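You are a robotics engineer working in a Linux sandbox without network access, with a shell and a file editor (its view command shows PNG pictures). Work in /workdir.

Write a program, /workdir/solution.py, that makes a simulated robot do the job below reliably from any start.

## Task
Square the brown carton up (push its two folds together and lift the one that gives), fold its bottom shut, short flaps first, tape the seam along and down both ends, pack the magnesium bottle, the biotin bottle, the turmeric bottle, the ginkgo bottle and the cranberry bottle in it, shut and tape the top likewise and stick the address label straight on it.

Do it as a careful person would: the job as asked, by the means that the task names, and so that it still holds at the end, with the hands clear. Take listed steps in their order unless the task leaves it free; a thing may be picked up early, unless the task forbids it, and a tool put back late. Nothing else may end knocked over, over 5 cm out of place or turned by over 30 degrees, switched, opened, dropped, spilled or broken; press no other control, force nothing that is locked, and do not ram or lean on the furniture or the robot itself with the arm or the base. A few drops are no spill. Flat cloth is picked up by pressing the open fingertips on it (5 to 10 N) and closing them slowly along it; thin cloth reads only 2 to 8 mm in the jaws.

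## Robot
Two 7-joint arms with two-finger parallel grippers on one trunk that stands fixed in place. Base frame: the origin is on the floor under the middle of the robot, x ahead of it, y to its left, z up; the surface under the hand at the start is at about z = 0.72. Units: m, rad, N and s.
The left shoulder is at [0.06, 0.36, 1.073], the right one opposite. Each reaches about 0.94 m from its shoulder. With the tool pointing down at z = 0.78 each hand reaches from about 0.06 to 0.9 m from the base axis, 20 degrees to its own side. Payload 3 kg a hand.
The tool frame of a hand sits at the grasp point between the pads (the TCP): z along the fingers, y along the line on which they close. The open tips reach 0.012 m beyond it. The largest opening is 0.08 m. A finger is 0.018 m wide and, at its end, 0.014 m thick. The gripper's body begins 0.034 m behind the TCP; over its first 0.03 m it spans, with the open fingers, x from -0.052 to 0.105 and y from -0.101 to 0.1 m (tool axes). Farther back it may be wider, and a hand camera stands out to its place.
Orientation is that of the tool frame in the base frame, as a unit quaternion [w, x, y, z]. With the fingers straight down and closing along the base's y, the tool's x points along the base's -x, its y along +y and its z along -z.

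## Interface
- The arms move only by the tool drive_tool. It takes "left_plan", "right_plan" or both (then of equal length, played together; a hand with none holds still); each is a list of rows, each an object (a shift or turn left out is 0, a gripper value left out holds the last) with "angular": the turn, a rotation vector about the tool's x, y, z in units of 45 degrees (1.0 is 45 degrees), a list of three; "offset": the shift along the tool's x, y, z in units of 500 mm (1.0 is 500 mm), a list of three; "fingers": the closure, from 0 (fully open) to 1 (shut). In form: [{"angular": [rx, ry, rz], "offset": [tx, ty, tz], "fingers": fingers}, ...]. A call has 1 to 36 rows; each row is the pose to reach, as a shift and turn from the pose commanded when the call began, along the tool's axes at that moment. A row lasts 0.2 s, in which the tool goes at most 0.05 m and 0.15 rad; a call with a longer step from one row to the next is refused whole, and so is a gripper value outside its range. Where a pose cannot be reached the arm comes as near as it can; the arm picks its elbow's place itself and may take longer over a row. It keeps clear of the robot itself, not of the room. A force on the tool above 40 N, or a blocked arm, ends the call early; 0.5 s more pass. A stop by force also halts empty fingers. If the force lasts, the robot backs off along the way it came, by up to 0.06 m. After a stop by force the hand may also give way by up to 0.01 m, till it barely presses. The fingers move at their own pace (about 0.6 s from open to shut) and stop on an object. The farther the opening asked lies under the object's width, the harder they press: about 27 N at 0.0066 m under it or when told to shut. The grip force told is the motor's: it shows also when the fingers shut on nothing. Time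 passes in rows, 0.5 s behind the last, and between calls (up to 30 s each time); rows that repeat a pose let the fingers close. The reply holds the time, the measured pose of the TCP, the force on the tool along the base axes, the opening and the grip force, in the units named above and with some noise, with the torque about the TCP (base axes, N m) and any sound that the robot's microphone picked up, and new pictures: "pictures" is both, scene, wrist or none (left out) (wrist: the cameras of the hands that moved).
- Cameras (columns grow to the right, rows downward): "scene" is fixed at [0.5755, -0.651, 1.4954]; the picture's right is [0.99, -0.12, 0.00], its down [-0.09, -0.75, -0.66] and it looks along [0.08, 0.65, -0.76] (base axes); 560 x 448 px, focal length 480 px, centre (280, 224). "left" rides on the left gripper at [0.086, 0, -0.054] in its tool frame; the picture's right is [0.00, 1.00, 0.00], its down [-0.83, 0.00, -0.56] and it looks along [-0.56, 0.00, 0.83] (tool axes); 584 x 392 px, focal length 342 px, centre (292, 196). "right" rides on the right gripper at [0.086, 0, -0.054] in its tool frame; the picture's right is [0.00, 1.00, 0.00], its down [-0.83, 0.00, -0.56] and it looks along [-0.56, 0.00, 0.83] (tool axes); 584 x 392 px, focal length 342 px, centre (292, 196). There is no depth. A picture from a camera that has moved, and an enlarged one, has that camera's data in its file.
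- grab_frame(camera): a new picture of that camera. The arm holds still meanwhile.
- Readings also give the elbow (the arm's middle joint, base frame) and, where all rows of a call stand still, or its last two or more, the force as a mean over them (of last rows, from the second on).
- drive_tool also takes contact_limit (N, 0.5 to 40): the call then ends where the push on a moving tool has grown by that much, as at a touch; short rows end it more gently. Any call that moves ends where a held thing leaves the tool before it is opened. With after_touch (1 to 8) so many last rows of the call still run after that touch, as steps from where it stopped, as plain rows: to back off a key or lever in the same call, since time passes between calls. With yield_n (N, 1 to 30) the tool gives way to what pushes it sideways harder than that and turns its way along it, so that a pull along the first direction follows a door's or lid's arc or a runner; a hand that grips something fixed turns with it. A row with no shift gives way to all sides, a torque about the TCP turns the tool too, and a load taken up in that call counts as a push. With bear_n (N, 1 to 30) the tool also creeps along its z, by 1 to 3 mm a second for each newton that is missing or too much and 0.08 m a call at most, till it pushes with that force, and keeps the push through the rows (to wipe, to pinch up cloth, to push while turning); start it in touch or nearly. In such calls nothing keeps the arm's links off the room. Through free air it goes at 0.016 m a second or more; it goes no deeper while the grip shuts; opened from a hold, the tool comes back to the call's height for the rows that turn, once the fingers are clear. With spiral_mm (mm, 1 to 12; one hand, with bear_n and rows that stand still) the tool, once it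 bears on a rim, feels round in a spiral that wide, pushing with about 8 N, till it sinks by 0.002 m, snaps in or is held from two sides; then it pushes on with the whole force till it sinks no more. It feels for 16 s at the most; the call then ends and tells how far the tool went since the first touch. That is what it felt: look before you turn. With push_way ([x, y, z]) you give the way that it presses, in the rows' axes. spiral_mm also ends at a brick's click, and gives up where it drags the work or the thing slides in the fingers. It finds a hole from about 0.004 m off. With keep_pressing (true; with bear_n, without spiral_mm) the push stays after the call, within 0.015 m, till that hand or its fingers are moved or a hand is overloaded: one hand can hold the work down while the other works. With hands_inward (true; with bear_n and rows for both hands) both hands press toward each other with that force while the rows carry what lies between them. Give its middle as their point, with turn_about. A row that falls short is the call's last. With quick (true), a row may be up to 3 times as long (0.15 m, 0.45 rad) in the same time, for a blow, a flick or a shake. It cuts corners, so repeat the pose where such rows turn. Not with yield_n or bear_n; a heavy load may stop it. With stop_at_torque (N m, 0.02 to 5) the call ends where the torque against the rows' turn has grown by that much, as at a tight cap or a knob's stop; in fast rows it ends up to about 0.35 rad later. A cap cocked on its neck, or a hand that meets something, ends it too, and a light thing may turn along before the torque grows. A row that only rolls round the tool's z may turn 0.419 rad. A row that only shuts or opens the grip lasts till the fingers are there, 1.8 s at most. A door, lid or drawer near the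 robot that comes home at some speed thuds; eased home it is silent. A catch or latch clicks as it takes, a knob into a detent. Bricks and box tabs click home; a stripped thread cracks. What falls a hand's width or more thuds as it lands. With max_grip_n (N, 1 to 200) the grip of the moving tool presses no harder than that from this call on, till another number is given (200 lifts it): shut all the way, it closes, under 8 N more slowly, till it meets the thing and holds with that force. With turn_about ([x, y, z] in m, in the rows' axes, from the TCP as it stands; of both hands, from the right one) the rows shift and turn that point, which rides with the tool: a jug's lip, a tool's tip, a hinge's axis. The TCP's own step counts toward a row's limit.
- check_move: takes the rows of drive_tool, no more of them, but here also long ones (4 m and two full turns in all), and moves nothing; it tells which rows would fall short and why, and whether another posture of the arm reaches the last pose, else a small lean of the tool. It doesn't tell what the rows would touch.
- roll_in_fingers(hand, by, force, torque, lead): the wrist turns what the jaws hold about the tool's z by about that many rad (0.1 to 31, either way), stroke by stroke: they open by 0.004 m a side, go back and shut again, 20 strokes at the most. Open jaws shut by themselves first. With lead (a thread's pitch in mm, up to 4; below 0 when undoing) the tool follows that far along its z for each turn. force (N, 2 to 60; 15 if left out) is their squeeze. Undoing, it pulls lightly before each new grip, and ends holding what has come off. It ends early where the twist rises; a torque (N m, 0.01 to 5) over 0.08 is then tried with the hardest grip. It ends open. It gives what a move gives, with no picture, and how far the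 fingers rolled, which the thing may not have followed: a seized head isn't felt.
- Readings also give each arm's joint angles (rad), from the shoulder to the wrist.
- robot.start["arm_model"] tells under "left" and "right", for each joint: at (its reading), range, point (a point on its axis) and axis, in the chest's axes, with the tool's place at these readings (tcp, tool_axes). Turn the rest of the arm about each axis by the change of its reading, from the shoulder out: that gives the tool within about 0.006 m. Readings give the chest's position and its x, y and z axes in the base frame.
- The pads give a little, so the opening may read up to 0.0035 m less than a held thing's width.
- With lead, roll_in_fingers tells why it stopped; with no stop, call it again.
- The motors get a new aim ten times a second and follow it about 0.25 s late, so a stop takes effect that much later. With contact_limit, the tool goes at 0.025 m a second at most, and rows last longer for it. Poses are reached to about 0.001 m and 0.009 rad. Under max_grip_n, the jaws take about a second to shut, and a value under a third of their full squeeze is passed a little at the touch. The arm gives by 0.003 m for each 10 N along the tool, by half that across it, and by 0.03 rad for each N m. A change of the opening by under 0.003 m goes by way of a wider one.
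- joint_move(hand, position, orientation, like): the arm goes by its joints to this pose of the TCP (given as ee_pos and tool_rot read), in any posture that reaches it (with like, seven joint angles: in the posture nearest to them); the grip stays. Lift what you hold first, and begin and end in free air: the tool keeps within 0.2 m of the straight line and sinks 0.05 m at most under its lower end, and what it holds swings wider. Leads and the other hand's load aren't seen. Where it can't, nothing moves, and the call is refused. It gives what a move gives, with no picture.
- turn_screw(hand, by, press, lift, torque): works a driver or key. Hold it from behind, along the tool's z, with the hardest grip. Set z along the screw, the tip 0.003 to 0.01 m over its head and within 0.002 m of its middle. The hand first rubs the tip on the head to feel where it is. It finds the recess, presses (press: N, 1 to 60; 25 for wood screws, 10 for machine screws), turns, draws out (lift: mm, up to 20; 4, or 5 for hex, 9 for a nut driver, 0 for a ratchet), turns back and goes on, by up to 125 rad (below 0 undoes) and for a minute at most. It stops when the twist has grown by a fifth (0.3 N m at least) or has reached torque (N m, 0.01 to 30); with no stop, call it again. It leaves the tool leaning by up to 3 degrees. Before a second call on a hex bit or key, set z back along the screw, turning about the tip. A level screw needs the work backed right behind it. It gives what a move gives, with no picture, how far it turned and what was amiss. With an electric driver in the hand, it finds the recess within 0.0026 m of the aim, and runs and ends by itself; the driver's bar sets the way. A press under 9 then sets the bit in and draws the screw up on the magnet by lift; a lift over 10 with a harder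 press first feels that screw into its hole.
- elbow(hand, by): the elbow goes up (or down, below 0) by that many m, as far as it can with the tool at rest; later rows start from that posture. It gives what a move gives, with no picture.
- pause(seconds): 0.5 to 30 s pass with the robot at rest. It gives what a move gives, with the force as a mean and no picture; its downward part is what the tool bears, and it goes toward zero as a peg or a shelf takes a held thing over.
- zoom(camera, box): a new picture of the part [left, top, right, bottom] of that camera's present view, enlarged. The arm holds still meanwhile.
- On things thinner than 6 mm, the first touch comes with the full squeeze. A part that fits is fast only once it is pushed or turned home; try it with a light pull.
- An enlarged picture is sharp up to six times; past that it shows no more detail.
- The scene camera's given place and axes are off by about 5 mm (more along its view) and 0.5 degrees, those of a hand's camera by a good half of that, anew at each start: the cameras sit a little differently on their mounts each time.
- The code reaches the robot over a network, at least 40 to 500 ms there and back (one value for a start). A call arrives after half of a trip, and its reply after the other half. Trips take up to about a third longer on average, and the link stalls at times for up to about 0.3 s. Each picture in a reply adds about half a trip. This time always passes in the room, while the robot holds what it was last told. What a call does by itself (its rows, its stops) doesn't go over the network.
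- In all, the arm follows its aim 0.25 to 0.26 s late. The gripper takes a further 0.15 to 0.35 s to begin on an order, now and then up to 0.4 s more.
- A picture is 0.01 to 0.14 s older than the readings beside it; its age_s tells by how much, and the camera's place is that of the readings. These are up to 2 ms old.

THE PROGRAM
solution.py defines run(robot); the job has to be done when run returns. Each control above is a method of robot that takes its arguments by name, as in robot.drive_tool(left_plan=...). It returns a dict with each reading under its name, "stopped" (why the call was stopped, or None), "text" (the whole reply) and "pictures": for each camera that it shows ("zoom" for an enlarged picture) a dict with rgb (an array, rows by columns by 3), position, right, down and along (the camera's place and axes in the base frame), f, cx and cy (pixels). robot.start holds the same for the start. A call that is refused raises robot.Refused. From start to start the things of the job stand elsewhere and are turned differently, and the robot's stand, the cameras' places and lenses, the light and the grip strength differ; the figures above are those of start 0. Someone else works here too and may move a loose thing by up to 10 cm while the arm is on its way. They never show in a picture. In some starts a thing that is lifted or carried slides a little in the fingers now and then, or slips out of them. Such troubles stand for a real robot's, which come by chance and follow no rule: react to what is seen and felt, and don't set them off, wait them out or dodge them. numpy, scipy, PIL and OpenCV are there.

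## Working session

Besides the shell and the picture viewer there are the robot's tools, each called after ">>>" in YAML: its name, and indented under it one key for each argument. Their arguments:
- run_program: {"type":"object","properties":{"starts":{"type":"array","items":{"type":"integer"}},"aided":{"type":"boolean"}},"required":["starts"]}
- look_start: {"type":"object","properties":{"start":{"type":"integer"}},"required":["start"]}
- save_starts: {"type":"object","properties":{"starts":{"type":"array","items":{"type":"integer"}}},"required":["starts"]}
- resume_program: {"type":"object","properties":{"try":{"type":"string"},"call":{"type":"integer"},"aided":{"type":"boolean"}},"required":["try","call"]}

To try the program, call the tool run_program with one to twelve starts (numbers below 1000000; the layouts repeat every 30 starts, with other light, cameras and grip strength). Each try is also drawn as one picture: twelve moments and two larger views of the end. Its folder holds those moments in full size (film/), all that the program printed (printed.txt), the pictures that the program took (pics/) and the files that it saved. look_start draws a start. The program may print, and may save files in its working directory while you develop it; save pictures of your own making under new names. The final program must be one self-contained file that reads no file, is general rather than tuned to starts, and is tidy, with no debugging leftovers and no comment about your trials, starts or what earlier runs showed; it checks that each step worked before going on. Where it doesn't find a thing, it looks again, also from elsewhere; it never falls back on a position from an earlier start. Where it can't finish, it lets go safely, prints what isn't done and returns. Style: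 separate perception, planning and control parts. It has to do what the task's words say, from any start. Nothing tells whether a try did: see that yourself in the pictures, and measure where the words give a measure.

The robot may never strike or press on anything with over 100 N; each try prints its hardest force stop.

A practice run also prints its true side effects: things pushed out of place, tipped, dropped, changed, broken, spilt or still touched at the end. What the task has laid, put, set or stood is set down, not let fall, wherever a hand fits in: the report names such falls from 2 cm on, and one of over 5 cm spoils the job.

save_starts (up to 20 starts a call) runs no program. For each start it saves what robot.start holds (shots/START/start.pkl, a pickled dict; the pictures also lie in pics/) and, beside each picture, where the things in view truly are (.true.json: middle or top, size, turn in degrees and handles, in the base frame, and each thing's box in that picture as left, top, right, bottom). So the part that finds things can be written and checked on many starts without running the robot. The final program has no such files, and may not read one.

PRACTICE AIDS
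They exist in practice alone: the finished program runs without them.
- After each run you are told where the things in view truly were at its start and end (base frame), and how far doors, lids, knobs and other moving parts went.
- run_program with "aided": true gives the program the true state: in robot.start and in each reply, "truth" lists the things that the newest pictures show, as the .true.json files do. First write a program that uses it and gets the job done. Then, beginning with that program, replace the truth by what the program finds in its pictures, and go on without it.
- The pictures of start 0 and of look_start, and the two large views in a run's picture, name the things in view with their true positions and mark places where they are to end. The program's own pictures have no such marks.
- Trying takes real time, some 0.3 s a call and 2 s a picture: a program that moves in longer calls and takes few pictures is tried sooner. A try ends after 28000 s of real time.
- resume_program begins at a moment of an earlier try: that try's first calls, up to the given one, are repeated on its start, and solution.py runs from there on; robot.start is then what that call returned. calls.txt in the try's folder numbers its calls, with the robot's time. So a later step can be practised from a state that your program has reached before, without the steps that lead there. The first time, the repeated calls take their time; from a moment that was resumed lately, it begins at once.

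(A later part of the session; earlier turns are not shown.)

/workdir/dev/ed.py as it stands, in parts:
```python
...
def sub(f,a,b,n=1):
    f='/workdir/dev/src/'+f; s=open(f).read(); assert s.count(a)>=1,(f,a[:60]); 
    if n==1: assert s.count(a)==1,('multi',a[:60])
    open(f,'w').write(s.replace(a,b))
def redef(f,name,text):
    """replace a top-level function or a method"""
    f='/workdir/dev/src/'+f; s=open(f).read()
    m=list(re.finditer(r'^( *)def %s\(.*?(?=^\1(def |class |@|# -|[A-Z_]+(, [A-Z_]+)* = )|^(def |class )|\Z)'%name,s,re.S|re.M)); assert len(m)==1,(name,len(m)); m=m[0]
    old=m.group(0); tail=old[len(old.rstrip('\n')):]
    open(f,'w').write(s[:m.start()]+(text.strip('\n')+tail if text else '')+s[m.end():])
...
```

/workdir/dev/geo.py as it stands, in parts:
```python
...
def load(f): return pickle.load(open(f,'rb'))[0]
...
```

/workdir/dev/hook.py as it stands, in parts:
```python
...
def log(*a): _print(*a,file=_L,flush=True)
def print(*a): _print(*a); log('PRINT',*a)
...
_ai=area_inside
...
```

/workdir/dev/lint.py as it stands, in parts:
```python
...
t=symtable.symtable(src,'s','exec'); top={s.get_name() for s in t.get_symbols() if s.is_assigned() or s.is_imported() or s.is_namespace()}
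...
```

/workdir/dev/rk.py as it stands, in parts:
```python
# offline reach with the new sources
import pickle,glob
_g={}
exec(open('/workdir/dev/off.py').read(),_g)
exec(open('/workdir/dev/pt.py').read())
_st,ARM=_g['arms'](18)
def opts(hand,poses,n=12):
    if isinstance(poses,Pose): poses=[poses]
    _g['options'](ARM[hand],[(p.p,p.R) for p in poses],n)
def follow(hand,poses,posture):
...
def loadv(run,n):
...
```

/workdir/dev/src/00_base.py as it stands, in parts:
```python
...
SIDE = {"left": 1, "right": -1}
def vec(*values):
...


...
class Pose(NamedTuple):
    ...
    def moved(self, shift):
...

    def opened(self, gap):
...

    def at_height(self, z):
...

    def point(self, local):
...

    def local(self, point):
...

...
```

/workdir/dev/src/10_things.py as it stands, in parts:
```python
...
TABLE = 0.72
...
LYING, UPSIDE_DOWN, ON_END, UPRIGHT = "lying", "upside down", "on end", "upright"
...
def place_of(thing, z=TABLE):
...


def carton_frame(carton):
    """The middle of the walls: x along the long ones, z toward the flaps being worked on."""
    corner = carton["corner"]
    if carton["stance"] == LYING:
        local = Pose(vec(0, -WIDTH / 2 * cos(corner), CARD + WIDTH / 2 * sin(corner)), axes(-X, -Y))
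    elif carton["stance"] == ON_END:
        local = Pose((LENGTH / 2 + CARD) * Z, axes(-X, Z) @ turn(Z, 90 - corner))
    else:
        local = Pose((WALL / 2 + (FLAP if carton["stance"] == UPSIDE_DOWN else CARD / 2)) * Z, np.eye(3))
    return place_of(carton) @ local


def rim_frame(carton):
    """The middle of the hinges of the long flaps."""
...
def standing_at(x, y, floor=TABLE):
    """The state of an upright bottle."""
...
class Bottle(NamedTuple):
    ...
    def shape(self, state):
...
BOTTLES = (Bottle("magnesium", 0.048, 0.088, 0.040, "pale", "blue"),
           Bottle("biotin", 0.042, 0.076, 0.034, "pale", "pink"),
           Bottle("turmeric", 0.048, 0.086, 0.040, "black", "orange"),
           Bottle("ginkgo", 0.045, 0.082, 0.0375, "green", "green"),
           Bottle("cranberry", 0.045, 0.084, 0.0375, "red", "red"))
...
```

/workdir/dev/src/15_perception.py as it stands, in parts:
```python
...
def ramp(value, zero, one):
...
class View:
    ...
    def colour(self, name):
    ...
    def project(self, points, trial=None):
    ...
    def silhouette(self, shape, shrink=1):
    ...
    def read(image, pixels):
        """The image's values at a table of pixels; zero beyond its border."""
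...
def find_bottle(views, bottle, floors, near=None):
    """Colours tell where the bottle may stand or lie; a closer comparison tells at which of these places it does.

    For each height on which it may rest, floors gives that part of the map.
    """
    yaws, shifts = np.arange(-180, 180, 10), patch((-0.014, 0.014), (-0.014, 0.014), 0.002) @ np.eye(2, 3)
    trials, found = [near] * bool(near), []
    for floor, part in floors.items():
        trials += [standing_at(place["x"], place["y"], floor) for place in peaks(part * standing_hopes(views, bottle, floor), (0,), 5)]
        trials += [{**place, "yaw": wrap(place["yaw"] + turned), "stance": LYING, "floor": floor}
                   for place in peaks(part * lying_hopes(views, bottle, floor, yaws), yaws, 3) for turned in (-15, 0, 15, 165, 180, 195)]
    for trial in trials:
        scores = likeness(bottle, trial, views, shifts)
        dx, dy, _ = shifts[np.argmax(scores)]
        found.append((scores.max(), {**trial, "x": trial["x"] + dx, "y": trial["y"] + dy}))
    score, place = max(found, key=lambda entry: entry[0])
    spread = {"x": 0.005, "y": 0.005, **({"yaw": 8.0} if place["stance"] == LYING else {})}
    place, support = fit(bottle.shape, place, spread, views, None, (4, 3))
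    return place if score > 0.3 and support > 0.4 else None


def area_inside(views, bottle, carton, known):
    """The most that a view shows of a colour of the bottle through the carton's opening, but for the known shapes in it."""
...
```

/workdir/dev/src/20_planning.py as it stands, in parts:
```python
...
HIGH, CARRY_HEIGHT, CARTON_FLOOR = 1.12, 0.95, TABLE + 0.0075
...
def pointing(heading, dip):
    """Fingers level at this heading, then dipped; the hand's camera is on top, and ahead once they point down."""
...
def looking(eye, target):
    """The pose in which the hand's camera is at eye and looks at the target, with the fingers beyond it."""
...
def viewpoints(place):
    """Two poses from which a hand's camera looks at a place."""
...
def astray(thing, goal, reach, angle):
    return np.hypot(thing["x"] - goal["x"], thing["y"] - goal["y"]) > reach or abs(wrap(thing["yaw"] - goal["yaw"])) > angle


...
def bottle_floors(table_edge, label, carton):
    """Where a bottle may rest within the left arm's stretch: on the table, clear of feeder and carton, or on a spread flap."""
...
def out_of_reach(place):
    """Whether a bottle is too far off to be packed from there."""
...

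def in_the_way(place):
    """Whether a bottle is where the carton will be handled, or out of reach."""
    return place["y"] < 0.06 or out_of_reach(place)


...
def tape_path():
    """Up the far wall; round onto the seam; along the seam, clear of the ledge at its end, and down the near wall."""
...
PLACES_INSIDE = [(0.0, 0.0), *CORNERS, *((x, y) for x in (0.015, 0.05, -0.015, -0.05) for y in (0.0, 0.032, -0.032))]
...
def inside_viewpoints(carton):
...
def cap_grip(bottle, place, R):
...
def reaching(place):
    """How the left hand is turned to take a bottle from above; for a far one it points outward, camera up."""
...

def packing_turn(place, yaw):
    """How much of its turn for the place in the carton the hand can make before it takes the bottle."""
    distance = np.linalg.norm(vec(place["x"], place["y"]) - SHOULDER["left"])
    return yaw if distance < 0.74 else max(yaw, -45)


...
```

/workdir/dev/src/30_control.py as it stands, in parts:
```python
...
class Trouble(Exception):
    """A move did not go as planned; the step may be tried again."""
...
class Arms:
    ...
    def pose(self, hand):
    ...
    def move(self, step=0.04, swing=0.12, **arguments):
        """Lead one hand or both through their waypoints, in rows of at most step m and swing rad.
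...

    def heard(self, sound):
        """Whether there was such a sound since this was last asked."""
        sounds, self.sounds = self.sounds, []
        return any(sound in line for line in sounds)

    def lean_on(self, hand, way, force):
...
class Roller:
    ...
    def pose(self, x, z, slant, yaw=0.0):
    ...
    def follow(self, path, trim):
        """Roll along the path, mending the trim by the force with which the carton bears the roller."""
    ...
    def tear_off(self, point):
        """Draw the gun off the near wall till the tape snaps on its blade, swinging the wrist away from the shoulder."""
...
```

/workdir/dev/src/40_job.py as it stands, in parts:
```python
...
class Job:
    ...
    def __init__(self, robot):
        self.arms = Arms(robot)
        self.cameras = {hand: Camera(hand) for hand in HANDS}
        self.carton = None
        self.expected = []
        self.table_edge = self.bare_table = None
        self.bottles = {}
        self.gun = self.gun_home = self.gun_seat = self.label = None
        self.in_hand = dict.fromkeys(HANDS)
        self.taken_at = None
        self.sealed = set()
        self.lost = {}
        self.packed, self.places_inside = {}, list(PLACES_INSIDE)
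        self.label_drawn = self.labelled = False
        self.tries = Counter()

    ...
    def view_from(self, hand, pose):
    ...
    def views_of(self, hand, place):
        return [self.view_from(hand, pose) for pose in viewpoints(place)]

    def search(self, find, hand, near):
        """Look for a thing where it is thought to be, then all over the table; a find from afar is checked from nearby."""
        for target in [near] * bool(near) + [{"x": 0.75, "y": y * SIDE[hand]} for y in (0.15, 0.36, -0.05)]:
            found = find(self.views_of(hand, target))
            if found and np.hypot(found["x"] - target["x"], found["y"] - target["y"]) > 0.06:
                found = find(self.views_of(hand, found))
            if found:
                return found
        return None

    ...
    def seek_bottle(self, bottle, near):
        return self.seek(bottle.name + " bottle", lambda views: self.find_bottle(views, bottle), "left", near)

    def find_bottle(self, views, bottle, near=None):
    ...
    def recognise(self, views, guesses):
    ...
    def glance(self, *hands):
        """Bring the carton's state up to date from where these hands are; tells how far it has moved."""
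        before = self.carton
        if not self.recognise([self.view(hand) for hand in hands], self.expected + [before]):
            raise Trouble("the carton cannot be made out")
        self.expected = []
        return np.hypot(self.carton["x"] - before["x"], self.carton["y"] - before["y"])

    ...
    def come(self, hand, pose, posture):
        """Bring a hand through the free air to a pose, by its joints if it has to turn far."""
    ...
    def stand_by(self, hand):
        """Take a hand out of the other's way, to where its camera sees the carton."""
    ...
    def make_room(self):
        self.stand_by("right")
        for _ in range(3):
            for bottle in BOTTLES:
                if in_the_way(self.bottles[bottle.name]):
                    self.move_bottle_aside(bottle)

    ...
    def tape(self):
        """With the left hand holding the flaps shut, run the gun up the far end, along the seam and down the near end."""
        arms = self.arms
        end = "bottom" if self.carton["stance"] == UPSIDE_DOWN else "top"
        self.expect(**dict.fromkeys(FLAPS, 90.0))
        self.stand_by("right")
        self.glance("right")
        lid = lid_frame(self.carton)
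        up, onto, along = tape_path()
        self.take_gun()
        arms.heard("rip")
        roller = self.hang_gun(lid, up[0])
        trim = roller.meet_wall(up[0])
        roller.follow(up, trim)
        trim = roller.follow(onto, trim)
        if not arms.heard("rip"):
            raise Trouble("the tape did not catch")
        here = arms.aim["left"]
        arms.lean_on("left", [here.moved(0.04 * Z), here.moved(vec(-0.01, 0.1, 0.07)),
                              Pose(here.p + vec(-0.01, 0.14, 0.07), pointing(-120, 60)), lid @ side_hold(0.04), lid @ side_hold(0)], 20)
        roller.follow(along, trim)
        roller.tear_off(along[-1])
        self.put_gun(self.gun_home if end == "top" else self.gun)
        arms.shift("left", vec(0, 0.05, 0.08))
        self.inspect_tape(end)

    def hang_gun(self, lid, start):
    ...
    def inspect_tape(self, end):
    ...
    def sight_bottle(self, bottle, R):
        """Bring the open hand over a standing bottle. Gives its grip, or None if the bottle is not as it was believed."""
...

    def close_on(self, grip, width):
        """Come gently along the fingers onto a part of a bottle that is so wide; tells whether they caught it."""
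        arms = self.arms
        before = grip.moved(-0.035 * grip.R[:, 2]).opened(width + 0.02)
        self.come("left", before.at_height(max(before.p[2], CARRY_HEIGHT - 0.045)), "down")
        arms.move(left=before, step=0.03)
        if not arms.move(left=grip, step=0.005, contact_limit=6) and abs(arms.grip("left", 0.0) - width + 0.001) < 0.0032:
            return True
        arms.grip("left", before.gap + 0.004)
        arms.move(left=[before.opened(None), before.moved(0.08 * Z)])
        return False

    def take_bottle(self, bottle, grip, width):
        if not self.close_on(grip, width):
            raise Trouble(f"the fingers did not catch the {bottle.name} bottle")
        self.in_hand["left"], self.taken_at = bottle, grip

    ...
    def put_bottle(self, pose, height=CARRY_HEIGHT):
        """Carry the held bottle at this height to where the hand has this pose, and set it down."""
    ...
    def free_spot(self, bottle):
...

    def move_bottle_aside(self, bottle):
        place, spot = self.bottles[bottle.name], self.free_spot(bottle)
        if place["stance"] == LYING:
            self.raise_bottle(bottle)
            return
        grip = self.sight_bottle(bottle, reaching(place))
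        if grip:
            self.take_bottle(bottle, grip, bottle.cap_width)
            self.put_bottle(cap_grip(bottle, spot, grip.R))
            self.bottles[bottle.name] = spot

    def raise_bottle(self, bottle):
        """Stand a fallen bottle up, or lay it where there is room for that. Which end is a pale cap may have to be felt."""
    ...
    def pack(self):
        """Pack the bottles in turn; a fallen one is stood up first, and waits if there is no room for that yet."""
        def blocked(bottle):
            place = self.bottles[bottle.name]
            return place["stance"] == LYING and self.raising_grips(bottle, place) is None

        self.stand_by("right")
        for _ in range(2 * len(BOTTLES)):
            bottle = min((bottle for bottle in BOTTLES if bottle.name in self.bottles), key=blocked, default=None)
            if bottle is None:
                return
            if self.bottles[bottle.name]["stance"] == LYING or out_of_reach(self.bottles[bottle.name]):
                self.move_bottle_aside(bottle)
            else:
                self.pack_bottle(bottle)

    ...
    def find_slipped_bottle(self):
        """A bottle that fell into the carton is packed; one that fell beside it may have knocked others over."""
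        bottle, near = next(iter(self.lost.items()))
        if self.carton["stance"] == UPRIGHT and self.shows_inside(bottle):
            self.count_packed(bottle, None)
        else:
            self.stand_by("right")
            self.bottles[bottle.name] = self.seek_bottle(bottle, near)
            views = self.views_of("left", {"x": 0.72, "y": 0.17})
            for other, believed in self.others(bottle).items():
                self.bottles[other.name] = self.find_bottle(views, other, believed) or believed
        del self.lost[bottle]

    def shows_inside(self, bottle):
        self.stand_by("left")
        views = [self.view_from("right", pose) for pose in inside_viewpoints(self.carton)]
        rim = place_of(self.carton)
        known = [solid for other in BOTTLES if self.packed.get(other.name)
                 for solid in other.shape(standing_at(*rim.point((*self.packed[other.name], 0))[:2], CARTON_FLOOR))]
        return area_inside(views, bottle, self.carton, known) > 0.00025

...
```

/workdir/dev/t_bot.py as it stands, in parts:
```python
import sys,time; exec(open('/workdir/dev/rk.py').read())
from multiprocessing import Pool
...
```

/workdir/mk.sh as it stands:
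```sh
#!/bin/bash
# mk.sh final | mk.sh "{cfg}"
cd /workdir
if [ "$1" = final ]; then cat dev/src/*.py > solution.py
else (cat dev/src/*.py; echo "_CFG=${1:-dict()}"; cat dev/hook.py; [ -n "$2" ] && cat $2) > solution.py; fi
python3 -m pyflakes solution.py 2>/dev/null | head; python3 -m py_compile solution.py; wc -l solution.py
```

View /tmp/m.png

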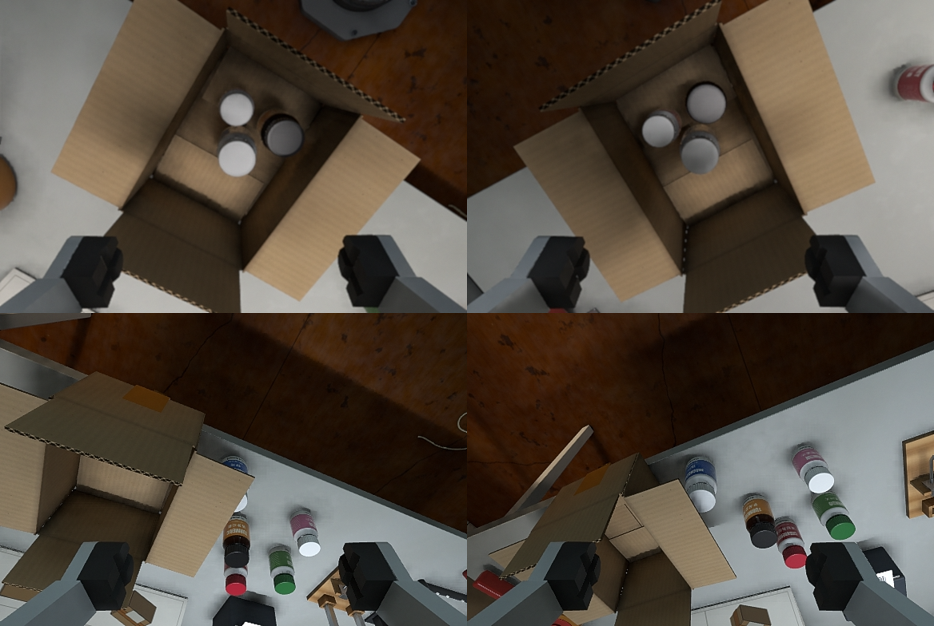

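```bash
cd /workdir; cat > /tmp/e1.py <<'E'
exec(open('/workdir/dev/ed.py').read())
redef(P,'area_inside','''def area_inside(views, carton, known):
    """The most that a view shows of bottles' colours through the carton's opening, leaving out the known shapes in it."""
    step, areas = 0.002, []
    xs, ys = np.meshgrid(np.arange(-0.1, 0.1, step), np.arange(-0.07, 0.07, step))
    opening = rim_frame(carton).point(np.dstack([xs, ys, 0 * xs]))
    for view in views:
        unknown = view.clear * (1 - cv2.dilate(view.silhouette(known), np.ones((13, 13))) if known else 1)
        foreign = np.max([view.colour(name) for name in ("grey", "blue", "pink", "green", "red")], axis=0) - view.colour("card")
        shown = view.read(foreign * unknown, view.project(opening)) > 0.5
        areas.append(cv2.morphologyEx(shown.astype(np.uint8), cv2.MORPH_OPEN, np.ones((5, 5))).sum() * step ** 2)
    return max(areas)
''')
sub(P,'''    For each height on which it may rest, floors gives that part of the map.
''','''    For each height on which it may rest, floors gives that part of the map. Places close to near count for more.
''')
sub(P,'trials, found = [near] * bool(near), []','trials, found = [near] * bool(near and "stance" in near), []')
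sub(P,'''        found.append((scores.max(), {**trial, "x": trial["x"] + dx, "y": trial["y"] + dy}))
    score, place = max(found, key=lambda entry: entry[0])
''','''        weight = ramp(distance(trial, near), 0.9, 0.12) if near else 1.0
        found.append((weight * scores.max(), scores.max(), {**trial, "x": trial["x"] + dx, "y": trial["y"] + dy}))
    _, score, place = max(found, key=lambda entry: entry[0])
''')
sub(T,'''def carton_frame(carton):''','''def distance(thing, other):
    return np.hypot(thing["x"] - other["x"], thing["y"] - other["y"])


def carton_frame(carton):''')
sub(L,'return np.hypot(thing["x"] - goal["x"], thing["y"] - goal["y"]) > reach','return distance(thing, goal) > reach')
sub(J,'np.hypot(found["x"] - target["x"], found["y"] - target["y"]) > 0.06','distance(found, target) > 0.06')
sub(J,'np.hypot(self.carton["x"] - before["x"], self.carton["y"] - before["y"])','distance(self.carton, before)')
redef(L,'viewpoints','''def viewpoints(hand, place):
    """Two poses from which a hand's camera looks at a place, more from its own side than from the carton's."""
    target = vec(place["x"], place["y"], place.get("floor", TABLE))
    return [looking(vec(min(target[0] - 0.22, 0.64), target[1] + SIDE[hand] * aside, 1.1), target) for aside in (0.14, -0.04)]
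''')
sub(J,'for pose in viewpoints(place)]','for pose in viewpoints(hand, place)]')
sub(J,'lambda views: self.find_bottle(views, bottle), "left", near)','lambda views: self.find_bottle(views, bottle, near), "left", near)')
sub(L,'''def in_the_way(place):''','''def by_the_flap(place, carton):
    """Whether a bottle stands so near the spread left flap, or under it, that the hand cannot come straight down on it."""
    x, y, _ = place_of(carton).local(place_of(place).p)
    return carton["stance"] == UPRIGHT and place["floor"] == TABLE and abs(x) < 0.15 and y < 0.205


def in_the_way(place):''')
sub(L,'''def packing_turn(place, yaw):''','''def grip_by_the_flap(bottle, place, carton):
    """A grip on the cap with the fingers closing along the flap's edge, and the pose beyond that edge that leads to it."""
    frame = place_of(carton)
    grip = cap_grip(bottle, place, pointing(carton["yaw"] - 90, 70))
    return grip, grip.moved(max(0.18 - frame.local(grip.p)[1], 0) * frame.R[:, 1])


def packing_turn(place, yaw):''')
redef(J,'close_on','''    def close_on(self, grip, width, entry=None):
        """Come gently onto a part of a bottle that is so wide, by way of an entry if given; tells whether it was caught."""
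        arms, way = self.arms, [entry, grip] if entry else [grip]
        before = way[0].moved(-0.035 * grip.R[:, 2]).opened(width + 0.02)
        self.come("left", before.at_height(max(before.p[2], CARRY_HEIGHT - 0.045)), "down")
        arms.move(left=before, step=0.03)
        if not arms.move(left=way, step=0.005, contact_limit=6) and abs(arms.grip("left", 0.0) - width + 0.001) < 0.0032:
            return True
        arms.grip("left", before.gap + 0.004)
        arms.move(left=[before.opened(None), before.moved(0.08 * Z)])
        return False
''')
redef(J,'take_bottle','''    def take_bottle(self, bottle, grip, width, entry=None):
        if not self.close_on(grip, width, entry):
            raise Trouble(f"the fingers did not catch the {bottle.name} bottle")
        self.in_hand["left"], self.taken_at = bottle, entry or grip
        if entry:
            self.arms.move(left=[pose.moved(0.003 * Z) for pose in (grip, entry)], step=0.01)
''')
redef(J,'move_bottle_aside','''    def move_bottle_aside(self, bottle):
        place, spot = self.bottles[bottle.name], self.free_spot(bottle)
        if place["stance"] == LYING:
            self.raise_bottle(bottle)
            return
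        grip, entry = self.sight_by_the_flap(bottle) if by_the_flap(place, self.carton) else (self.sight_bottle(bottle, reaching(place)), None)
        if grip:
            self.take_bottle(bottle, grip, bottle.cap_width, entry)
            self.put_bottle(cap_grip(bottle, spot, grip.R))
            self.bottles[bottle.name] = spot
''')
sub(J,'''    def close_on(self''','''    def sight_by_the_flap(self, bottle):
        """Likewise for a bottle that the flap hides from above. Gives its grip and the entry to it."""
        believed = self.bottles[bottle.name]
        place = self.bottles[bottle.name] = self.seek_bottle(bottle, believed)
        if place["stance"] == UPRIGHT and not astray(place, believed, 0.012, 1):
            return grip_by_the_flap(bottle, place, self.carton)
        return None, None

    def close_on(self''')
sub(J,'''            if self.bottles[bottle.name]["stance"] == LYING or out_of_reach(self.bottles[bottle.name]):
''','''            place = self.bottles[bottle.name]
            if place["stance"] == LYING or out_of_reach(place) or by_the_flap(place, self.carton):
''')
sub(J,'self.shows_inside(bottle)','self.more_inside()')
redef(J,'shows_inside','''    def more_inside(self):
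        """Whether the carton holds more than it is known to."""
        self.stand_by("left")
        views = [self.view_from("right", pose) for pose in inside_viewpoints(self.carton)]
        floor = place_of(self.carton)
        known = [solid for bottle in BOTTLES if self.packed.get(bottle.name)
                 for solid in bottle.shape(standing_at(*floor.point((*self.packed[bottle.name], 0))[:2], CARTON_FLOOR))]
        before, self.fallen_area = self.fallen_area, area_inside(views, self.carton, known)
        return self.fallen_area > before + 0.0003
''')
sub(J,'''        self.packed, self.places_inside = {}, list(PLACES_INSIDE)
''','''        self.packed, self.places_inside, self.fallen_area = {}, list(PLACES_INSIDE), 0.0
''')
sub(C,'''    def heard(self, sound):
        """Whether there was such a sound since this was last asked."""
        sounds, self.sounds = self.sounds, []
        return any(sound in line for line in sounds)
''','''    def heard(self):
        """The sounds since this was last asked."""
        sounds, self.sounds = self.sounds, []
        return " ".join(sounds)
''')
sub(J,'''        arms.heard("rip")
        roller''','''        arms.heard()
        roller''')
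sub(J,'''        if not arms.heard("rip"):
            raise''','''        sounds = arms.heard()
        if "rip" not in sounds:
            raise''')
sub(J,'''        roller.follow(along, trim)
        roller.tear_off(along[-1])
''','''        trim = roller.follow(along, trim)
        torn = "snap" in sounds + arms.heard()
        roller.follow(down, trim)
        roller.tear_off(down[-1])
''')
sub(J,'up, onto, along = tape_path()','up, onto, along, down = tape_path()')
sub(J,'''        self.inspect_tape(end)
''','''        if torn:
            print(f"The tape tore on its way over the {end}")
        else:
            self.inspect_tape(end)
''')
E
python3 /tmp/e1.py; grep -n "def follow" -A18 dev/src/30_control.py | head -5; grep -n "glance(" dev/src/40_job.py; cat dev/ed.py
```

```text
156:    def follow(self, path, trim):
157-        """Roll along the path, mending the trim by the force with which the carton bears the roller."""
158-        first_trim = trim
159-        for point in path:
160-            on_a_face = point.force > 0 and point.bearing % 90 == 0
161:    def glance(self, *hands):
332:            self.glance("right")
470:        self.glance("right")
685:        self.glance("right")
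820:        self.glance("right")
import re
def sub(f,a,b,n=1):
    f='/workdir/dev/src/'+f; s=open(f).read(); assert s.count(a)>=1,(f,a[:60]); 
    if n==1: assert s.count(a)==1,('multi',a[:60])
    open(f,'w').write(s.replace(a,b))
def redef(f,name,text):
    """replace a top-level function or a method"""
    f='/workdir/dev/src/'+f; s=open(f).read()
    m=list(re.finditer(r'^( *)def %s\(.*?(?=^\1(def |class |@|# -|[A-Z_]+(, [A-Z_]+)* = )|^(def |class )|\Z)'%name,s,re.S|re.M)); assert len(m)==1,(name,len(m)); m=m[0]
    old=m.group(0); tail=old[len(old.rstrip('\n')):]
    open(f,'w').write(s[:m.start()]+(text.strip('\n')+tail if text else '')+s[m.end():])
B,T,P,L,C,J='00_base.py','10_things.py','15_perception.py','20_planning.py','30_control.py','40_job.py'
```

```bash
cd /workdir; cat > /tmp/e2.py <<'E'
exec(open('/workdir/dev/ed.py').read())
sub(J,'''        trim = roller.follow(along, trim)
        torn = "snap" in sounds + arms.heard()
        roller.follow(down, trim)
        roller.tear_off(down[-1])
''','''        roller.follow(along, trim)
        roller.tear_off(along[-1])
''')
sub(J,'up, onto, along, down = tape_path()','up, onto, along = tape_path()')
sub(J,'''        if torn:
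            print(f"The tape tore on its way over the {end}")''','''        if "snap" in sounds:
            print(f"The tape tore on its way onto the {end}")''')
sub(L,'abs(x) < 0.15 and y < 0.205','abs(x) < 0.15 and y < 0.188')
redef(J,'glance','''    def glance(self, hand):
        """Bring the carton's state up to date from where this hand is."""
        if not self.recognise([self.view(hand)], self.expected + [self.carton]):
            raise Trouble("the carton cannot be made out")
        self.expected = []
''')
s=open('/workdir/dev/hook.py').read()
a=s.index('def area_inside'); b=s.index('_ji=Job')
s=s[:a]+'''def area_inside(v,c,k):
    r=_ai(v,c,k); log('  inside',_R.n,int(1e6*r),{n[:3]:t['centre'] for n,t in _R.truth.items() if 'bottle' in n}); return r
'''+s[b:]
open('/workdir/dev/hook.py','w').write(s)
E
python3 /tmp/e2.py; python3 dev/lint.py; cat > /tmp/t4.py <<'E'
exec(open('/workdir/dev/rk.py').read())
import re,os
for s,ns in ((93,[491]),(97,[331]),(42,[358,445]),(50,[332,375]),(95,[341,457]),(101,[342,389]),(94,[381,512])):
    run='081_start%d'%s; vs=sorted(int(f[1:4]) for f in os.listdir('runs/'+run) if re.match(r'v\d+\.png',f))
    for n in ns:
        i=vs.index(n); V=[loadv(run,k) for k in vs[i-1:i+1]]
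        st=max(int(f[5:-4]) for f in os.listdir('runs/'+run) if f.startswith('state') and int(f[5:-4])<n); S=pickle.load(open('runs/%s/state%d.pkl'%(run,st),'rb'))
        c=V[0].d['carton']; known=[so for b in BOTTLES if S['packed'].get(b.name) for so in b.shape(standing_at(*place_of(c).point((*S['packed'][b.name],0))[:2],CARTON_FLOOR))]
        print(s,n,int(1e6*area_inside(V,c,known)),S['packed'])
V=[loadv('081_start102',k) for k in (449,451)]; c=V[0].d['carton']; lab={'x':.93,'y':.233,'yaw':0,'z':.795}
print(find_bottle(V,BOTTLES[0],bottle_floors(.545,lab,c),{'x':.586,'y':.033}))
print(find_bottle(V,BOTTLES[0],bottle_floors(.545,lab,c),{'x':.6,'y':.113}))
E
python3 /tmp/t4.py
```

```text
long lines 6 max 144
93 491 1144 {'magnesium': (0.0, 0.0), 'biotin': (-0.05, -0.028)}
97 331 1200 {'magnesium': (0.0, 0.0), 'biotin': (-0.05, -0.028)}
42 358 1616 {'magnesium': (0.0, 0.0)}
42 445 1676 {'magnesium': (0.0, 0.0), 'biotin': None, 'turmeric': (0.05, -0.029), 'ginkgo': (0.05, 0.029)}
50 332 0 {}
50 375 1400 {}
95 341 1723 {'magnesium': (0.0, 0.0)}
95 457 1776 {'magnesium': (0.0, 0.0), 'biotin': None, 'turmeric': (0.05, -0.029), 'ginkgo': (0.05, 0.032)}
101 342 1359 {}
101 389 1432 {'magnesium': None, 'biotin': (-0.05, -0.028)}
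94 381 0 {'magnesium': (0.0, 0.0), 'biotin': (-0.05, -0.028)}
94 512 0 {'magnesium': (0.0, 0.0), 'biotin': (-0.05, -0.028), 'ginkgo': (-0.05, 0.029), 'cranberry': (0.05, -0.029)}
{'stance': 'upright', 'x': np.float64(0.5851942487483301), 'y': np.float64(0.033213931914982835), 'yaw': 0.0, 'floor': 0.72}
{'stance': 'upright', 'x': np.float64(0.5851942487483301), 'y': np.float64(0.033213931914982835), 'yaw': 0.0, 'floor': 0.72}
```

```bash
cd /workdir; ./mk.sh "dict(maxtries=5,maxtrouble=6)"
```

```text
2341 solution.py
```

>>> run_program:
  starts: [102,120,121,122,123,124,125,126,127,128,129,130]

```text
start 102: the program ran to its end; ended at 1164 s after 593 calls; force stops 0; side effects: none; picture: runs/082_start102/film.png
truly, at the start (base frame, m): brown carton middle [0.698, -0.077, 0.722], turned -80.0 degrees; magnesium bottle middle [0.602, 0.113, 0.764], turned -71.0 degrees; brown carton inside top [0.649, -0.086, 0.798], turned -80.0 degrees; biotin bottle middle [0.634, 0.194, 0.758], turned -108.0 degrees; turmeric bottle middle [0.697, 0.091, 0.763], turned -67.0 degrees; ginkgo bottle middle [0.734, 0.205, 0.761], turned -122.0 degrees; cranberry bottle middle [0.856, 0.098, 0.762], turned -89.0 degrees; address label middle [0.932, 0.233, 0.795], turned -90.0 degrees; display hook middle [0.721, 0.363, 0.755], turned -90.0 degrees; stand post middle [0.815, 0.375, 0.809], turned -90.0 degrees; display hook middle [0.721, 0.415, 0.755], turned -90.0 degrees; brown carton back bottom flap middle [0.632, -0.241, 0.731], turned to 0.0 degrees (shut 90.0, open 0.0); parts holder middle [0.755, 0.415, 0.742], turned -90.0 degrees; display hook middle [0.721, 0.467, 0.755], turned -90.0 degrees; brown carton right bottom flap middle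 [0.641, -0.27, 0.724], turned to -0.0 degrees (shut 90.0, open 0.0); stand post middle [0.815, 0.455, 0.809], turned -90.0 degrees
truly, at the end (base frame, m): brown carton middle [0.621, -0.04, 0.777], turned 2.0 degrees; address label middle [0.624, -0.146, 0.835], turned -88.0 degrees; brown carton left top flap middle [0.558, -0.118, 0.829], turned to 89.8 degrees (shut 90.0, open 0.0); brown carton front top flap middle [0.622, -0.078, 0.833], turned to 90.1 degrees (shut 90.0, open 0.0); brown carton back top flap middle [0.631, -0.155, 0.833], turned to 90.1 degrees (shut 90.0, open 0.0); brown carton left wall middle [0.52, -0.121, 0.777], turned to 87.6 degrees (shut 90.0, open 0.0); brown carton back wall middle [0.633, -0.193, 0.777], turned to 92.4 degrees (shut 90.0, open 0.0); brown carton right top flap middle [0.696, -0.115, 0.829], turned to 89.8 degrees (shut 90.0, open 0.0); brown carton right wall middle [0.734, -0.112, 0.777], turned to 87.6 degrees (shut 90.0, open 0.0)
truly, parts that move: brown carton back bottom flap turns from 90 (shut) to 0 (open) degrees: 0 at the start, -1.5 to 90.3 on the way, 90 at the end; brown carton right bottom flap turns from 90 (shut) to 0 (open) degrees: -0 at the start, -0 to 92.2 on the way, 89.7 at the end; brown carton left bottom flap turns from 90 (shut) to 0 (open) degrees: 0 at the start, 0 to 91.5 on the way, 89.7 at the end; brown carton front bottom flap turns from 90 (shut) to 0 (open) degrees: 0 at the start, -1.5 to 90.3 on the way, 90 at the end; brown carton left wall turns from 90 (shut) to 0 (open) degrees: 2 at the start, 2 to 88.3 on the way, 87.6 at the end; brown carton back wall turns from 90 (shut) to 0 (open) degrees: 178 at the start, 45 to 178 on the way, 92.4 at the end; brown carton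 right wall turns from 90 (shut) to 0 (open) degrees: 2 at the start, 2 to 135 on the way, 87.6 at the end; brown carton left top flap turns from 90 (shut) to 0 (open) degrees: 0 at the start, 0 to 101.1 on the way, 89.8 at the end
Trying again: the fingers did not catch the cranberry bottle
The carton is packed, taped and labelled.

start 120: the program ran to its end; ended at 1040 s after 602 calls; force stops 0; side effects: none; picture: runs/082_start120/film.png
truly, at the start (base frame, m): brown carton middle [0.662, -0.082, 0.722], turned -72.0 degrees; magnesium bottle middle [0.618, 0.085, 0.764], turned -71.0 degrees; brown carton inside top [0.615, -0.097, 0.798], turned -72.0 degrees; biotin bottle middle [0.648, 0.242, 0.758], turned -137.0 degrees; turmeric bottle middle [0.72, 0.125, 0.763], turned -72.0 degrees; ginkgo bottle middle [0.73, 0.2, 0.761], turned -108.0 degrees; cranberry bottle middle [0.831, 0.089, 0.762], turned -123.0 degrees; address label middle [0.89, 0.228, 0.795], turned -87.0 degrees; brown carton back bottom flap middle [0.619, -0.253, 0.731], turned to 0.0 degrees (shut 90.0, open 0.0); brown carton back wall middle [0.709, -0.224, 0.731], turned to 178.0 degrees (shut 90.0, open 0.0); brown carton front bottom flap middle [0.573, -0.111, 0.722], turned to 0.0 degrees (shut 90.0, open 0.0); brown carton left bottom flap middle [0.567, -0.081, 0.728], turned to 0.0 degrees (shut 90.0, open 0.0); brown carton back top flap middle [0.798, -0.195, 0.731], turned to 0.0 degrees (shut 90.0, open 0.0); brown carton left wall middle [0.653, -0.053, 0.728], turned to 2.0 degrees (shut 90.0, open 0.0); display hook middle [0.721, 0.363, 0.755], turned -90.0 degrees; stand post middle [0.815, 0.375, 0.809], turned -90.0 degrees
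truly, at the end (base frame, m): brown carton middle [0.62, -0.036, 0.777], turned 3.0 degrees; address label middle [0.627, -0.141, 0.835], turned -87.0 degrees; brown carton left top flap middle [0.558, -0.115, 0.829], turned to 89.9 degrees (shut 90.0, open 0.0); brown carton back top flap middle [0.631, -0.151, 0.833], turned to 90.1 degrees (shut 90.0, open 0.0); brown carton front top flap middle [0.621, -0.075, 0.833], turned to 90.2 degrees (shut 90.0, open 0.0); brown carton left wall middle [0.52, -0.118, 0.777], turned to 87.5 degrees (shut 90.0, open 0.0); brown carton back wall middle [0.633, -0.189, 0.777], turned to 92.5 degrees (shut 90.0, open 0.0); brown carton right top flap middle [0.695, -0.111, 0.829], turned to 89.9 degrees (shut 90.0, open 0.0); brown carton right wall middle [0.733, -0.108, 0.777], turned to 87.5 degrees (shut 90.0, open 0.0)
truly, parts that move: brown carton back bottom flap turns from 90 (shut) to 0 (open) degrees: 0 at the start, -1.4 to 90.3 on the way, 90 at the end; brown carton back wall turns from 90 (shut) to 0 (open) degrees: 178 at the start, 45 to 178 on the way, 92.5 at the end; brown carton front bottom flap turns from 90 (shut) to 0 (open) degrees: 0 at the start, -1.5 to 90.3 on the way, 90 at the end; brown carton left bottom flap turns from 90 (shut) to 0 (open) degrees: 0 at the start, 0 to 91.4 on the way, 89.7 at the end; brown carton back top flap turns from 90 (shut) to 0 (open) degrees: 0 at the start, -159.8 to 90.6 on the way, 90.1 at the end; brown carton left wall turns from 90 (shut) to 0 (open) degrees: 2 at the start, 2 to 87.6 on the way, 87.5 at the end; brown carton left top flap turns from 90 (shut) to 0 (open) degrees: 0 at the start, 0 to 101.1 on the way, 89.9 at the end; brown carton front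 top flap turns from 90 (shut) to 0 (open) degrees: 0 at the start, -161.1 to 90.3 on the way, 90.2 at the end
Trying again: stopped in row 2 (right hand): the held thing left the tool; the commanded pose is now the measured one
The carton is packed, taped and labelled.

start 121: the program ran to its end; ended at 1757 s after 926 calls; force stops 0; side effects: none; picture: runs/082_start121/film.png
truly, at the start (base frame, m): brown carton middle [0.7, -0.036, 0.722], turned -96.0 degrees; magnesium bottle middle [0.602, 0.129, 0.764], turned -65.0 degrees; brown carton inside top [0.651, -0.031, 0.798], turned -96.0 degrees; biotin bottle middle [0.653, 0.239, 0.758], turned -87.0 degrees; turmeric bottle middle [0.703, 0.132, 0.763], turned -60.0 degrees; ginkgo bottle middle [0.759, 0.24, 0.761], turned -113.0 degrees; cranberry bottle middle [0.821, 0.166, 0.762], turned -101.0 degrees; address label middle [0.936, 0.211, 0.795], turned -115.0 degrees; brown carton back bottom flap middle [0.591, -0.176, 0.731], turned to 0.0 degrees (shut 90.0, open 0.0); brown carton right bottom flap middle [0.592, -0.206, 0.724], turned to -0.0 degrees (shut 90.0, open 0.0); brown carton back wall middle [0.685, -0.185, 0.731], turned to 178.0 degrees (shut 90.0, open 0.0); brown carton right wall middle [0.682, -0.216, 0.724], turned to 2.0 degrees (shut 90.0, open 0.0); brown carton front bottom flap middle [0.607, -0.026, 0.722], turned to 0.0 degrees (shut 90.0, open 0.0); brown carton left bottom flap middle [0.614, 0.003, 0.728], turned to 0.0 degrees (shut 90.0, open 0.0); display hook middle [0.721, 0.363, 0.755], turned -90.0 degrees; stand post middle [0.815, 0.375, 0.809], turned -90.0 degrees
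truly, at the end (base frame, m): brown carton middle [0.625, -0.026, 0.777], turned 4.0 degrees; address label middle [0.628, -0.133, 0.835], turned -86.0 degrees; brown carton left top flap middle [0.563, -0.107, 0.829], turned to 89.8 degrees (shut 90.0, open 0.0); brown carton front top flap middle [0.628, -0.064, 0.833], turned to 90.1 degrees (shut 90.0, open 0.0); brown carton back top flap middle [0.635, -0.141, 0.833], turned to 90.1 degrees (shut 90.0, open 0.0); brown carton left wall middle [0.525, -0.11, 0.777], turned to 89.3 degrees (shut 90.0, open 0.0); brown carton back wall middle [0.638, -0.179, 0.777], turned to 90.7 degrees (shut 90.0, open 0.0); brown carton right top flap middle [0.7, -0.098, 0.829], turned to 89.8 degrees (shut 90.0, open 0.0)
truly, parts that move: brown carton back bottom flap turns from 90 (shut) to 0 (open) degrees: 0 at the start, -1.5 to 90.3 on the way, 90 at the end; brown carton right bottom flap turns from 90 (shut) to 0 (open) degrees: -0 at the start, -0 to 92.2 on the way, 89.7 at the end; brown carton back wall turns from 90 (shut) to 0 (open) degrees: 178 at the start, 45 to 178 on the way, 90.7 at the end; brown carton right wall turns from 90 (shut) to 0 (open) degrees: 2 at the start, 2 to 135 on the way, 89.3 at the end; brown carton front bottom flap turns from 90 (shut) to 0 (open) degrees: 0 at the start, -1.5 to 90.3 on the way, 90 at the end; brown carton left bottom flap turns from 90 (shut) to 0 (open) degrees: 0 at the start, 0 to 91.5 on the way, 89.7 at the end; brown carton left wall turns from 90 (shut) to 0 (open) degrees: 2 at the start, 2 to 89.3 on the way, 89.3 at the end; brown carton back top flap turns from 90 (shut) to 0 (open) degrees: 0 at the start, -160.6 to 90.9 on the way, 90.1 at the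 end
Trying again: the tape did not catch
Trying again: the tape did not catch
Trying again: the tape did not catch
Trying again: the tape did not catch
Trying again: the fingers did not catch the turmeric bottle
The top has no tape down the far end and down the near end
The carton is packed, taped and labelled.

start 122: the program ran to its end; ended at 1144 s after 580 calls; force stops 0; side effects: none; picture: runs/082_start122/film.png
truly, at the start (base frame, m): brown carton middle [0.678, -0.104, 0.722], turned -78.0 degrees; magnesium bottle middle [0.615, 0.063, 0.764], turned -92.0 degrees; brown carton inside top [0.63, -0.114, 0.798], turned -78.0 degrees; biotin bottle middle [0.603, 0.211, 0.758], turned -71.0 degrees; turmeric bottle middle [0.709, 0.122, 0.763], turned -57.0 degrees; ginkgo bottle middle [0.621, 0.134, 0.761], turned -86.0 degrees; cranberry bottle middle [0.788, 0.145, 0.762], turned -99.0 degrees; address label middle [0.926, 0.218, 0.795], turned -77.0 degrees; brown carton back bottom flap middle [0.617, -0.269, 0.731], turned to 0.0 degrees (shut 90.0, open 0.0); brown carton back wall middle [0.709, -0.25, 0.731], turned to 178.0 degrees (shut 90.0, open 0.0); brown carton front bottom flap middle [0.587, -0.123, 0.722], turned to 0.0 degrees (shut 90.0, open 0.0); brown carton back top flap middle [0.801, -0.231, 0.731], turned to 0.0 degrees (shut 90.0, open 0.0); red tape gun middle [0.745, -0.422, 0.749], turned 5.0 degrees; brown carton left bottom flap middle [0.584, -0.093, 0.728], turned to 0.0 degrees (shut 90.0, open 0.0); brown carton left wall middle [0.672, -0.074, 0.728], turned to 2.0 degrees (shut 90.0, open 0.0); display hook middle [0.721, 0.363, 0.755], turned -90.0 degrees
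truly, at the end (base frame, m): brown carton middle [0.63, -0.035, 0.777], turned -2.0 degrees; address label middle [0.624, -0.141, 0.835], turned -91.0 degrees; brown carton left top flap middle [0.562, -0.109, 0.829], turned to 89.8 degrees (shut 90.0, open 0.0); brown carton front top flap middle [0.629, -0.074, 0.833], turned to 90.1 degrees (shut 90.0, open 0.0); brown carton back top flap middle [0.632, -0.151, 0.833], turned to 90.1 degrees (shut 90.0, open 0.0); brown carton left wall middle [0.523, -0.109, 0.777], turned to 88.0 degrees (shut 90.0, open 0.0); brown carton back wall middle [0.631, -0.189, 0.777], turned to 92.0 degrees (shut 90.0, open 0.0); brown carton right top flap middle [0.699, -0.115, 0.829], turned to 89.8 degrees (shut 90.0, open 0.0); brown carton right wall middle [0.737, -0.115, 0.777], turned to 88.0 degrees (shut 90.0, open 0.0)
truly, parts that move: brown carton back bottom flap turns from 90 (shut) to 0 (open) degrees: 0 at the start, -1.3 to 90.3 on the way, 90 at the end; brown carton back wall turns from 90 (shut) to 0 (open) degrees: 178 at the start, 45 to 178 on the way, 92 at the end; brown carton front bottom flap turns from 90 (shut) to 0 (open) degrees: 0 at the start, -1.4 to 90.3 on the way, 90 at the end; brown carton back top flap turns from 90 (shut) to 0 (open) degrees: 0 at the start, -164.4 to 90.7 on the way, 90.1 at the end; brown carton left bottom flap turns from 90 (shut) to 0 (open) degrees: 0 at the start, 0 to 91.4 on the way, 89.7 at the end; brown carton left wall turns from 90 (shut) to 0 (open) degrees: 2 at the start, 2 to 88 on the way, 88 at the end; brown carton left top flap turns from 90 (shut) to 0 (open) degrees: 0 at the start, 0 to 101.1 on the way, 89.8 at the end; brown carton front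 top flap turns from 90 (shut) to 0 (open) degrees: 0 at the start, -165.6 to 90.3 on the way, 90.1 at the end
Trying again: stopped in row 2 (right hand): the held thing left the tool; the commanded pose is now the measured one
The carton is packed, taped and labelled.

start 123: the program ran to its end; ended at 1484 s after 825 calls; force stops 0; side effects: none; picture: runs/082_start123/film.png
truly, at the start (base frame, m): brown carton middle [0.701, -0.097, 0.722], turned -100.0 degrees; magnesium bottle middle [0.617, 0.143, 0.764], turned -88.0 degrees; brown carton inside top [0.652, -0.088, 0.798], turned -100.0 degrees; biotin bottle middle [0.625, 0.22, 0.758], turned -115.0 degrees; turmeric bottle middle [0.733, 0.113, 0.763], turned -68.0 degrees; ginkgo bottle middle [0.73, 0.216, 0.761], turned -88.0 degrees; cranberry bottle middle [0.838, 0.04, 0.762], turned -92.0 degrees; address label middle [0.936, 0.243, 0.795], turned -58.0 degrees; brown carton back bottom flap middle [0.584, -0.229, 0.731], turned to 0.0 degrees (shut 90.0, open 0.0); brown carton right bottom flap middle [0.583, -0.259, 0.724], turned to -0.0 degrees (shut 90.0, open 0.0); brown carton back wall middle [0.677, -0.244, 0.731], turned to 178.0 degrees (shut 90.0, open 0.0); brown carton right wall middle [0.672, -0.274, 0.724], turned to 2.0 degrees (shut 90.0, open 0.0); brown carton back top flap middle [0.769, -0.26, 0.731], turned to 0.0 degrees (shut 90.0, open 0.0); brown carton right top flap middle [0.76, -0.289, 0.724], turned to -0.0 degrees (shut 90.0, open 0.0); brown carton front bottom flap middle [0.609, -0.081, 0.722], turned to 0.0 degrees (shut 90.0, open 0.0); brown carton left bottom flap middle [0.618, -0.052, 0.728], turned to 0.0 degrees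 (shut 90.0, open 0.0)
truly, at the end (base frame, m): brown carton middle [0.585, -0.016, 0.777], turned 7.0 degrees; address label middle [0.591, -0.12, 0.835], turned -83.0 degrees; brown carton left top flap middle [0.527, -0.1, 0.829], turned to 89.8 degrees (shut 90.0, open 0.0); brown carton front top flap middle [0.589, -0.054, 0.833], turned to 90.1 degrees (shut 90.0, open 0.0); brown carton back top flap middle [0.601, -0.13, 0.833], turned to 90.0 degrees (shut 90.0, open 0.0); brown carton left wall middle [0.489, -0.105, 0.777], turned to 89.1 degrees (shut 90.0, open 0.0); brown carton back wall middle [0.606, -0.168, 0.777], turned to 90.9 degrees (shut 90.0, open 0.0); brown carton right top flap middle [0.663, -0.084, 0.829], turned to 89.8 degrees (shut 90.0, open 0.0)
truly, parts that move: brown carton back bottom flap turns from 90 (shut) to 0 (open) degrees: 0 at the start, -1.4 to 90.3 on the way, 90 at the end; brown carton right bottom flap turns from 90 (shut) to 0 (open) degrees: -0 at the start, -0 to 92.1 on the way, 89.7 at the end; brown carton back wall turns from 90 (shut) to 0 (open) degrees: 178 at the start, 45 to 178 on the way, 90.9 at the end; brown carton right wall turns from 90 (shut) to 0 (open) degrees: 2 at the start, 2 to 135 on the way, 89.1 at the end; brown carton back top flap turns from 90 (shut) to 0 (open) degrees: 0 at the start, -164.6 to 90.8 on the way, 90 at the end; brown carton right top flap turns from 90 (shut) to 0 (open) degrees: -0 at the start, -0 to 102.6 on the way, 89.8 at the end; brown carton front bottom flap turns from 90 (shut) to 0 (open) degrees: 0 at the start, -1.5 to 90.3 on the way, 90 at the end; brown carton left bottom flap turns from 90 (shut) to 0 (open) degrees: 0 at the start, 0 to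 91.9 on the way, 89.7 at the end
Trying again: the tape did not catch
Trying again: the tape did not catch
Trying again: the tape did not catch
Trying again: the tape did not catch
The carton is packed, taped and labelled.

start 124: the program ran to its end; ended at 1054 s after 557 calls; force stops 0; side effects: none; picture: runs/082_start124/film.png
truly, at the start (base frame, m): brown carton middle [0.692, -0.09, 0.722], turned -70.0 degrees; magnesium bottle middle [0.6, 0.132, 0.764], turned -85.0 degrees; brown carton inside top [0.646, -0.107, 0.798], turned -70.0 degrees; biotin bottle middle [0.628, 0.218, 0.758], turned -108.0 degrees; turmeric bottle middle [0.716, 0.114, 0.763], turned -73.0 degrees; ginkgo bottle middle [0.747, 0.254, 0.761], turned -74.0 degrees; cranberry bottle middle [0.834, 0.028, 0.762], turned -78.0 degrees; address label middle [0.929, 0.211, 0.795], turned -79.0 degrees; brown carton left bottom flap middle [0.598, -0.092, 0.728], turned to 0.0 degrees (shut 90.0, open 0.0); brown carton front bottom flap middle [0.604, -0.122, 0.722], turned to 0.0 degrees (shut 90.0, open 0.0); brown carton back bottom flap middle [0.656, -0.263, 0.731], turned to 0.0 degrees (shut 90.0, open 0.0); brown carton left wall middle [0.682, -0.061, 0.728], turned to 2.0 degrees (shut 90.0, open 0.0); brown carton back wall middle [0.744, -0.23, 0.731], turned to 178.0 degrees (shut 90.0, open 0.0); probiotic pack middle [0.665, 0.88, 0.767], turned -96.0 degrees; crossbar middle [0.68, 0.665, 0.731], turned -88.0 degrees; brown carton left top flap middle [0.766, -0.03, 0.728], turned to 0.0 degrees (shut 90.0, open 0.0)
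truly, at the end (base frame, m): brown carton middle [0.627, -0.044, 0.777], turned -1.0 degrees; address label middle [0.621, -0.15, 0.835], turned -91.0 degrees; brown carton left top flap middle [0.56, -0.118, 0.829], turned to 89.8 degrees (shut 90.0, open 0.0); brown carton front top flap middle [0.626, -0.082, 0.833], turned to 90.2 degrees (shut 90.0, open 0.0); brown carton back top flap middle [0.631, -0.159, 0.833], turned to 90.1 degrees (shut 90.0, open 0.0); brown carton left wall middle [0.522, -0.119, 0.777], turned to 87.5 degrees (shut 90.0, open 0.0); brown carton back wall middle [0.631, -0.197, 0.777], turned to 92.5 degrees (shut 90.0, open 0.0); brown carton right top flap middle [0.697, -0.123, 0.829], turned to 89.8 degrees (shut 90.0, open 0.0); brown carton right wall middle [0.736, -0.122, 0.777], turned to 87.5 degrees (shut 90.0, open 0.0)
truly, parts that move: brown carton left bottom flap turns from 90 (shut) to 0 (open) degrees: 0 at the start, 0 to 91.6 on the way, 89.7 at the end; brown carton front bottom flap turns from 90 (shut) to 0 (open) degrees: 0 at the start, -1.4 to 90.3 on the way, 90 at the end; brown carton back bottom flap turns from 90 (shut) to 0 (open) degrees: 0 at the start, -1.4 to 90.3 on the way, 90 at the end; brown carton left wall turns from 90 (shut) to 0 (open) degrees: 2 at the start, 2 to 87.7 on the way, 87.5 at the end; brown carton back wall turns from 90 (shut) to 0 (open) degrees: 178 at the start, 45 to 178 on the way, 92.5 at the end; brown carton left top flap turns from 90 (shut) to 0 (open) degrees: 0 at the start, 0 to 101.1 on the way, 89.8 at the end; brown carton front top flap turns from 90 (shut) to 0 (open) degrees: 0 at the start, -159.5 to 90.3 on the way, 90.2 at the end; brown carton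 right bottom flap turns from 90 (shut) to 0 (open) degrees: -0 at the start, -0 to 92.5 on the way, 89.7 at the end
The carton is packed, taped and labelled.

start 125: the program ran to its end; ended at 1010 s after 538 calls; force stops 0; side effects: none; picture: runs/082_start125/film.png
truly, at the start (base frame, m): brown carton middle [0.708, -0.083, 0.722], turned -91.0 degrees; magnesium bottle middle [0.616, 0.142, 0.764], turned -96.0 degrees; brown carton inside top [0.659, -0.082, 0.798], turned -91.0 degrees; biotin bottle middle [0.671, 0.218, 0.758], turned -86.0 degrees; turmeric bottle middle [0.696, 0.104, 0.763], turned -62.0 degrees; ginkgo bottle middle [0.756, 0.234, 0.761], turned -69.0 degrees; cranberry bottle middle [0.793, 0.077, 0.762], turned -64.0 degrees; address label middle [0.912, 0.233, 0.795], turned -97.0 degrees; brown carton back bottom flap middle [0.612, -0.232, 0.731], turned to 0.0 degrees (shut 90.0, open 0.0); brown carton back wall middle [0.706, -0.233, 0.731], turned to 178.0 degrees (shut 90.0, open 0.0); brown carton front bottom flap middle [0.614, -0.082, 0.722], turned to 0.0 degrees (shut 90.0, open 0.0); brown carton left bottom flap middle [0.619, -0.052, 0.728], turned to 0.0 degrees (shut 90.0, open 0.0); brown carton left wall middle [0.709, -0.053, 0.728], turned to 2.0 degrees (shut 90.0, open 0.0); brown carton back top flap middle [0.8, -0.235, 0.731], turned to 0.0 degrees (shut 90.0, open 0.0); brown carton front top flap middle [0.802, -0.085, 0.722], turned to 0.0 degrees (shut 90.0, open 0.0); brown carton left top flap middle [0.799, -0.055, 0.728], turned to 0.0 degrees (shut 90.0, open 0.0)
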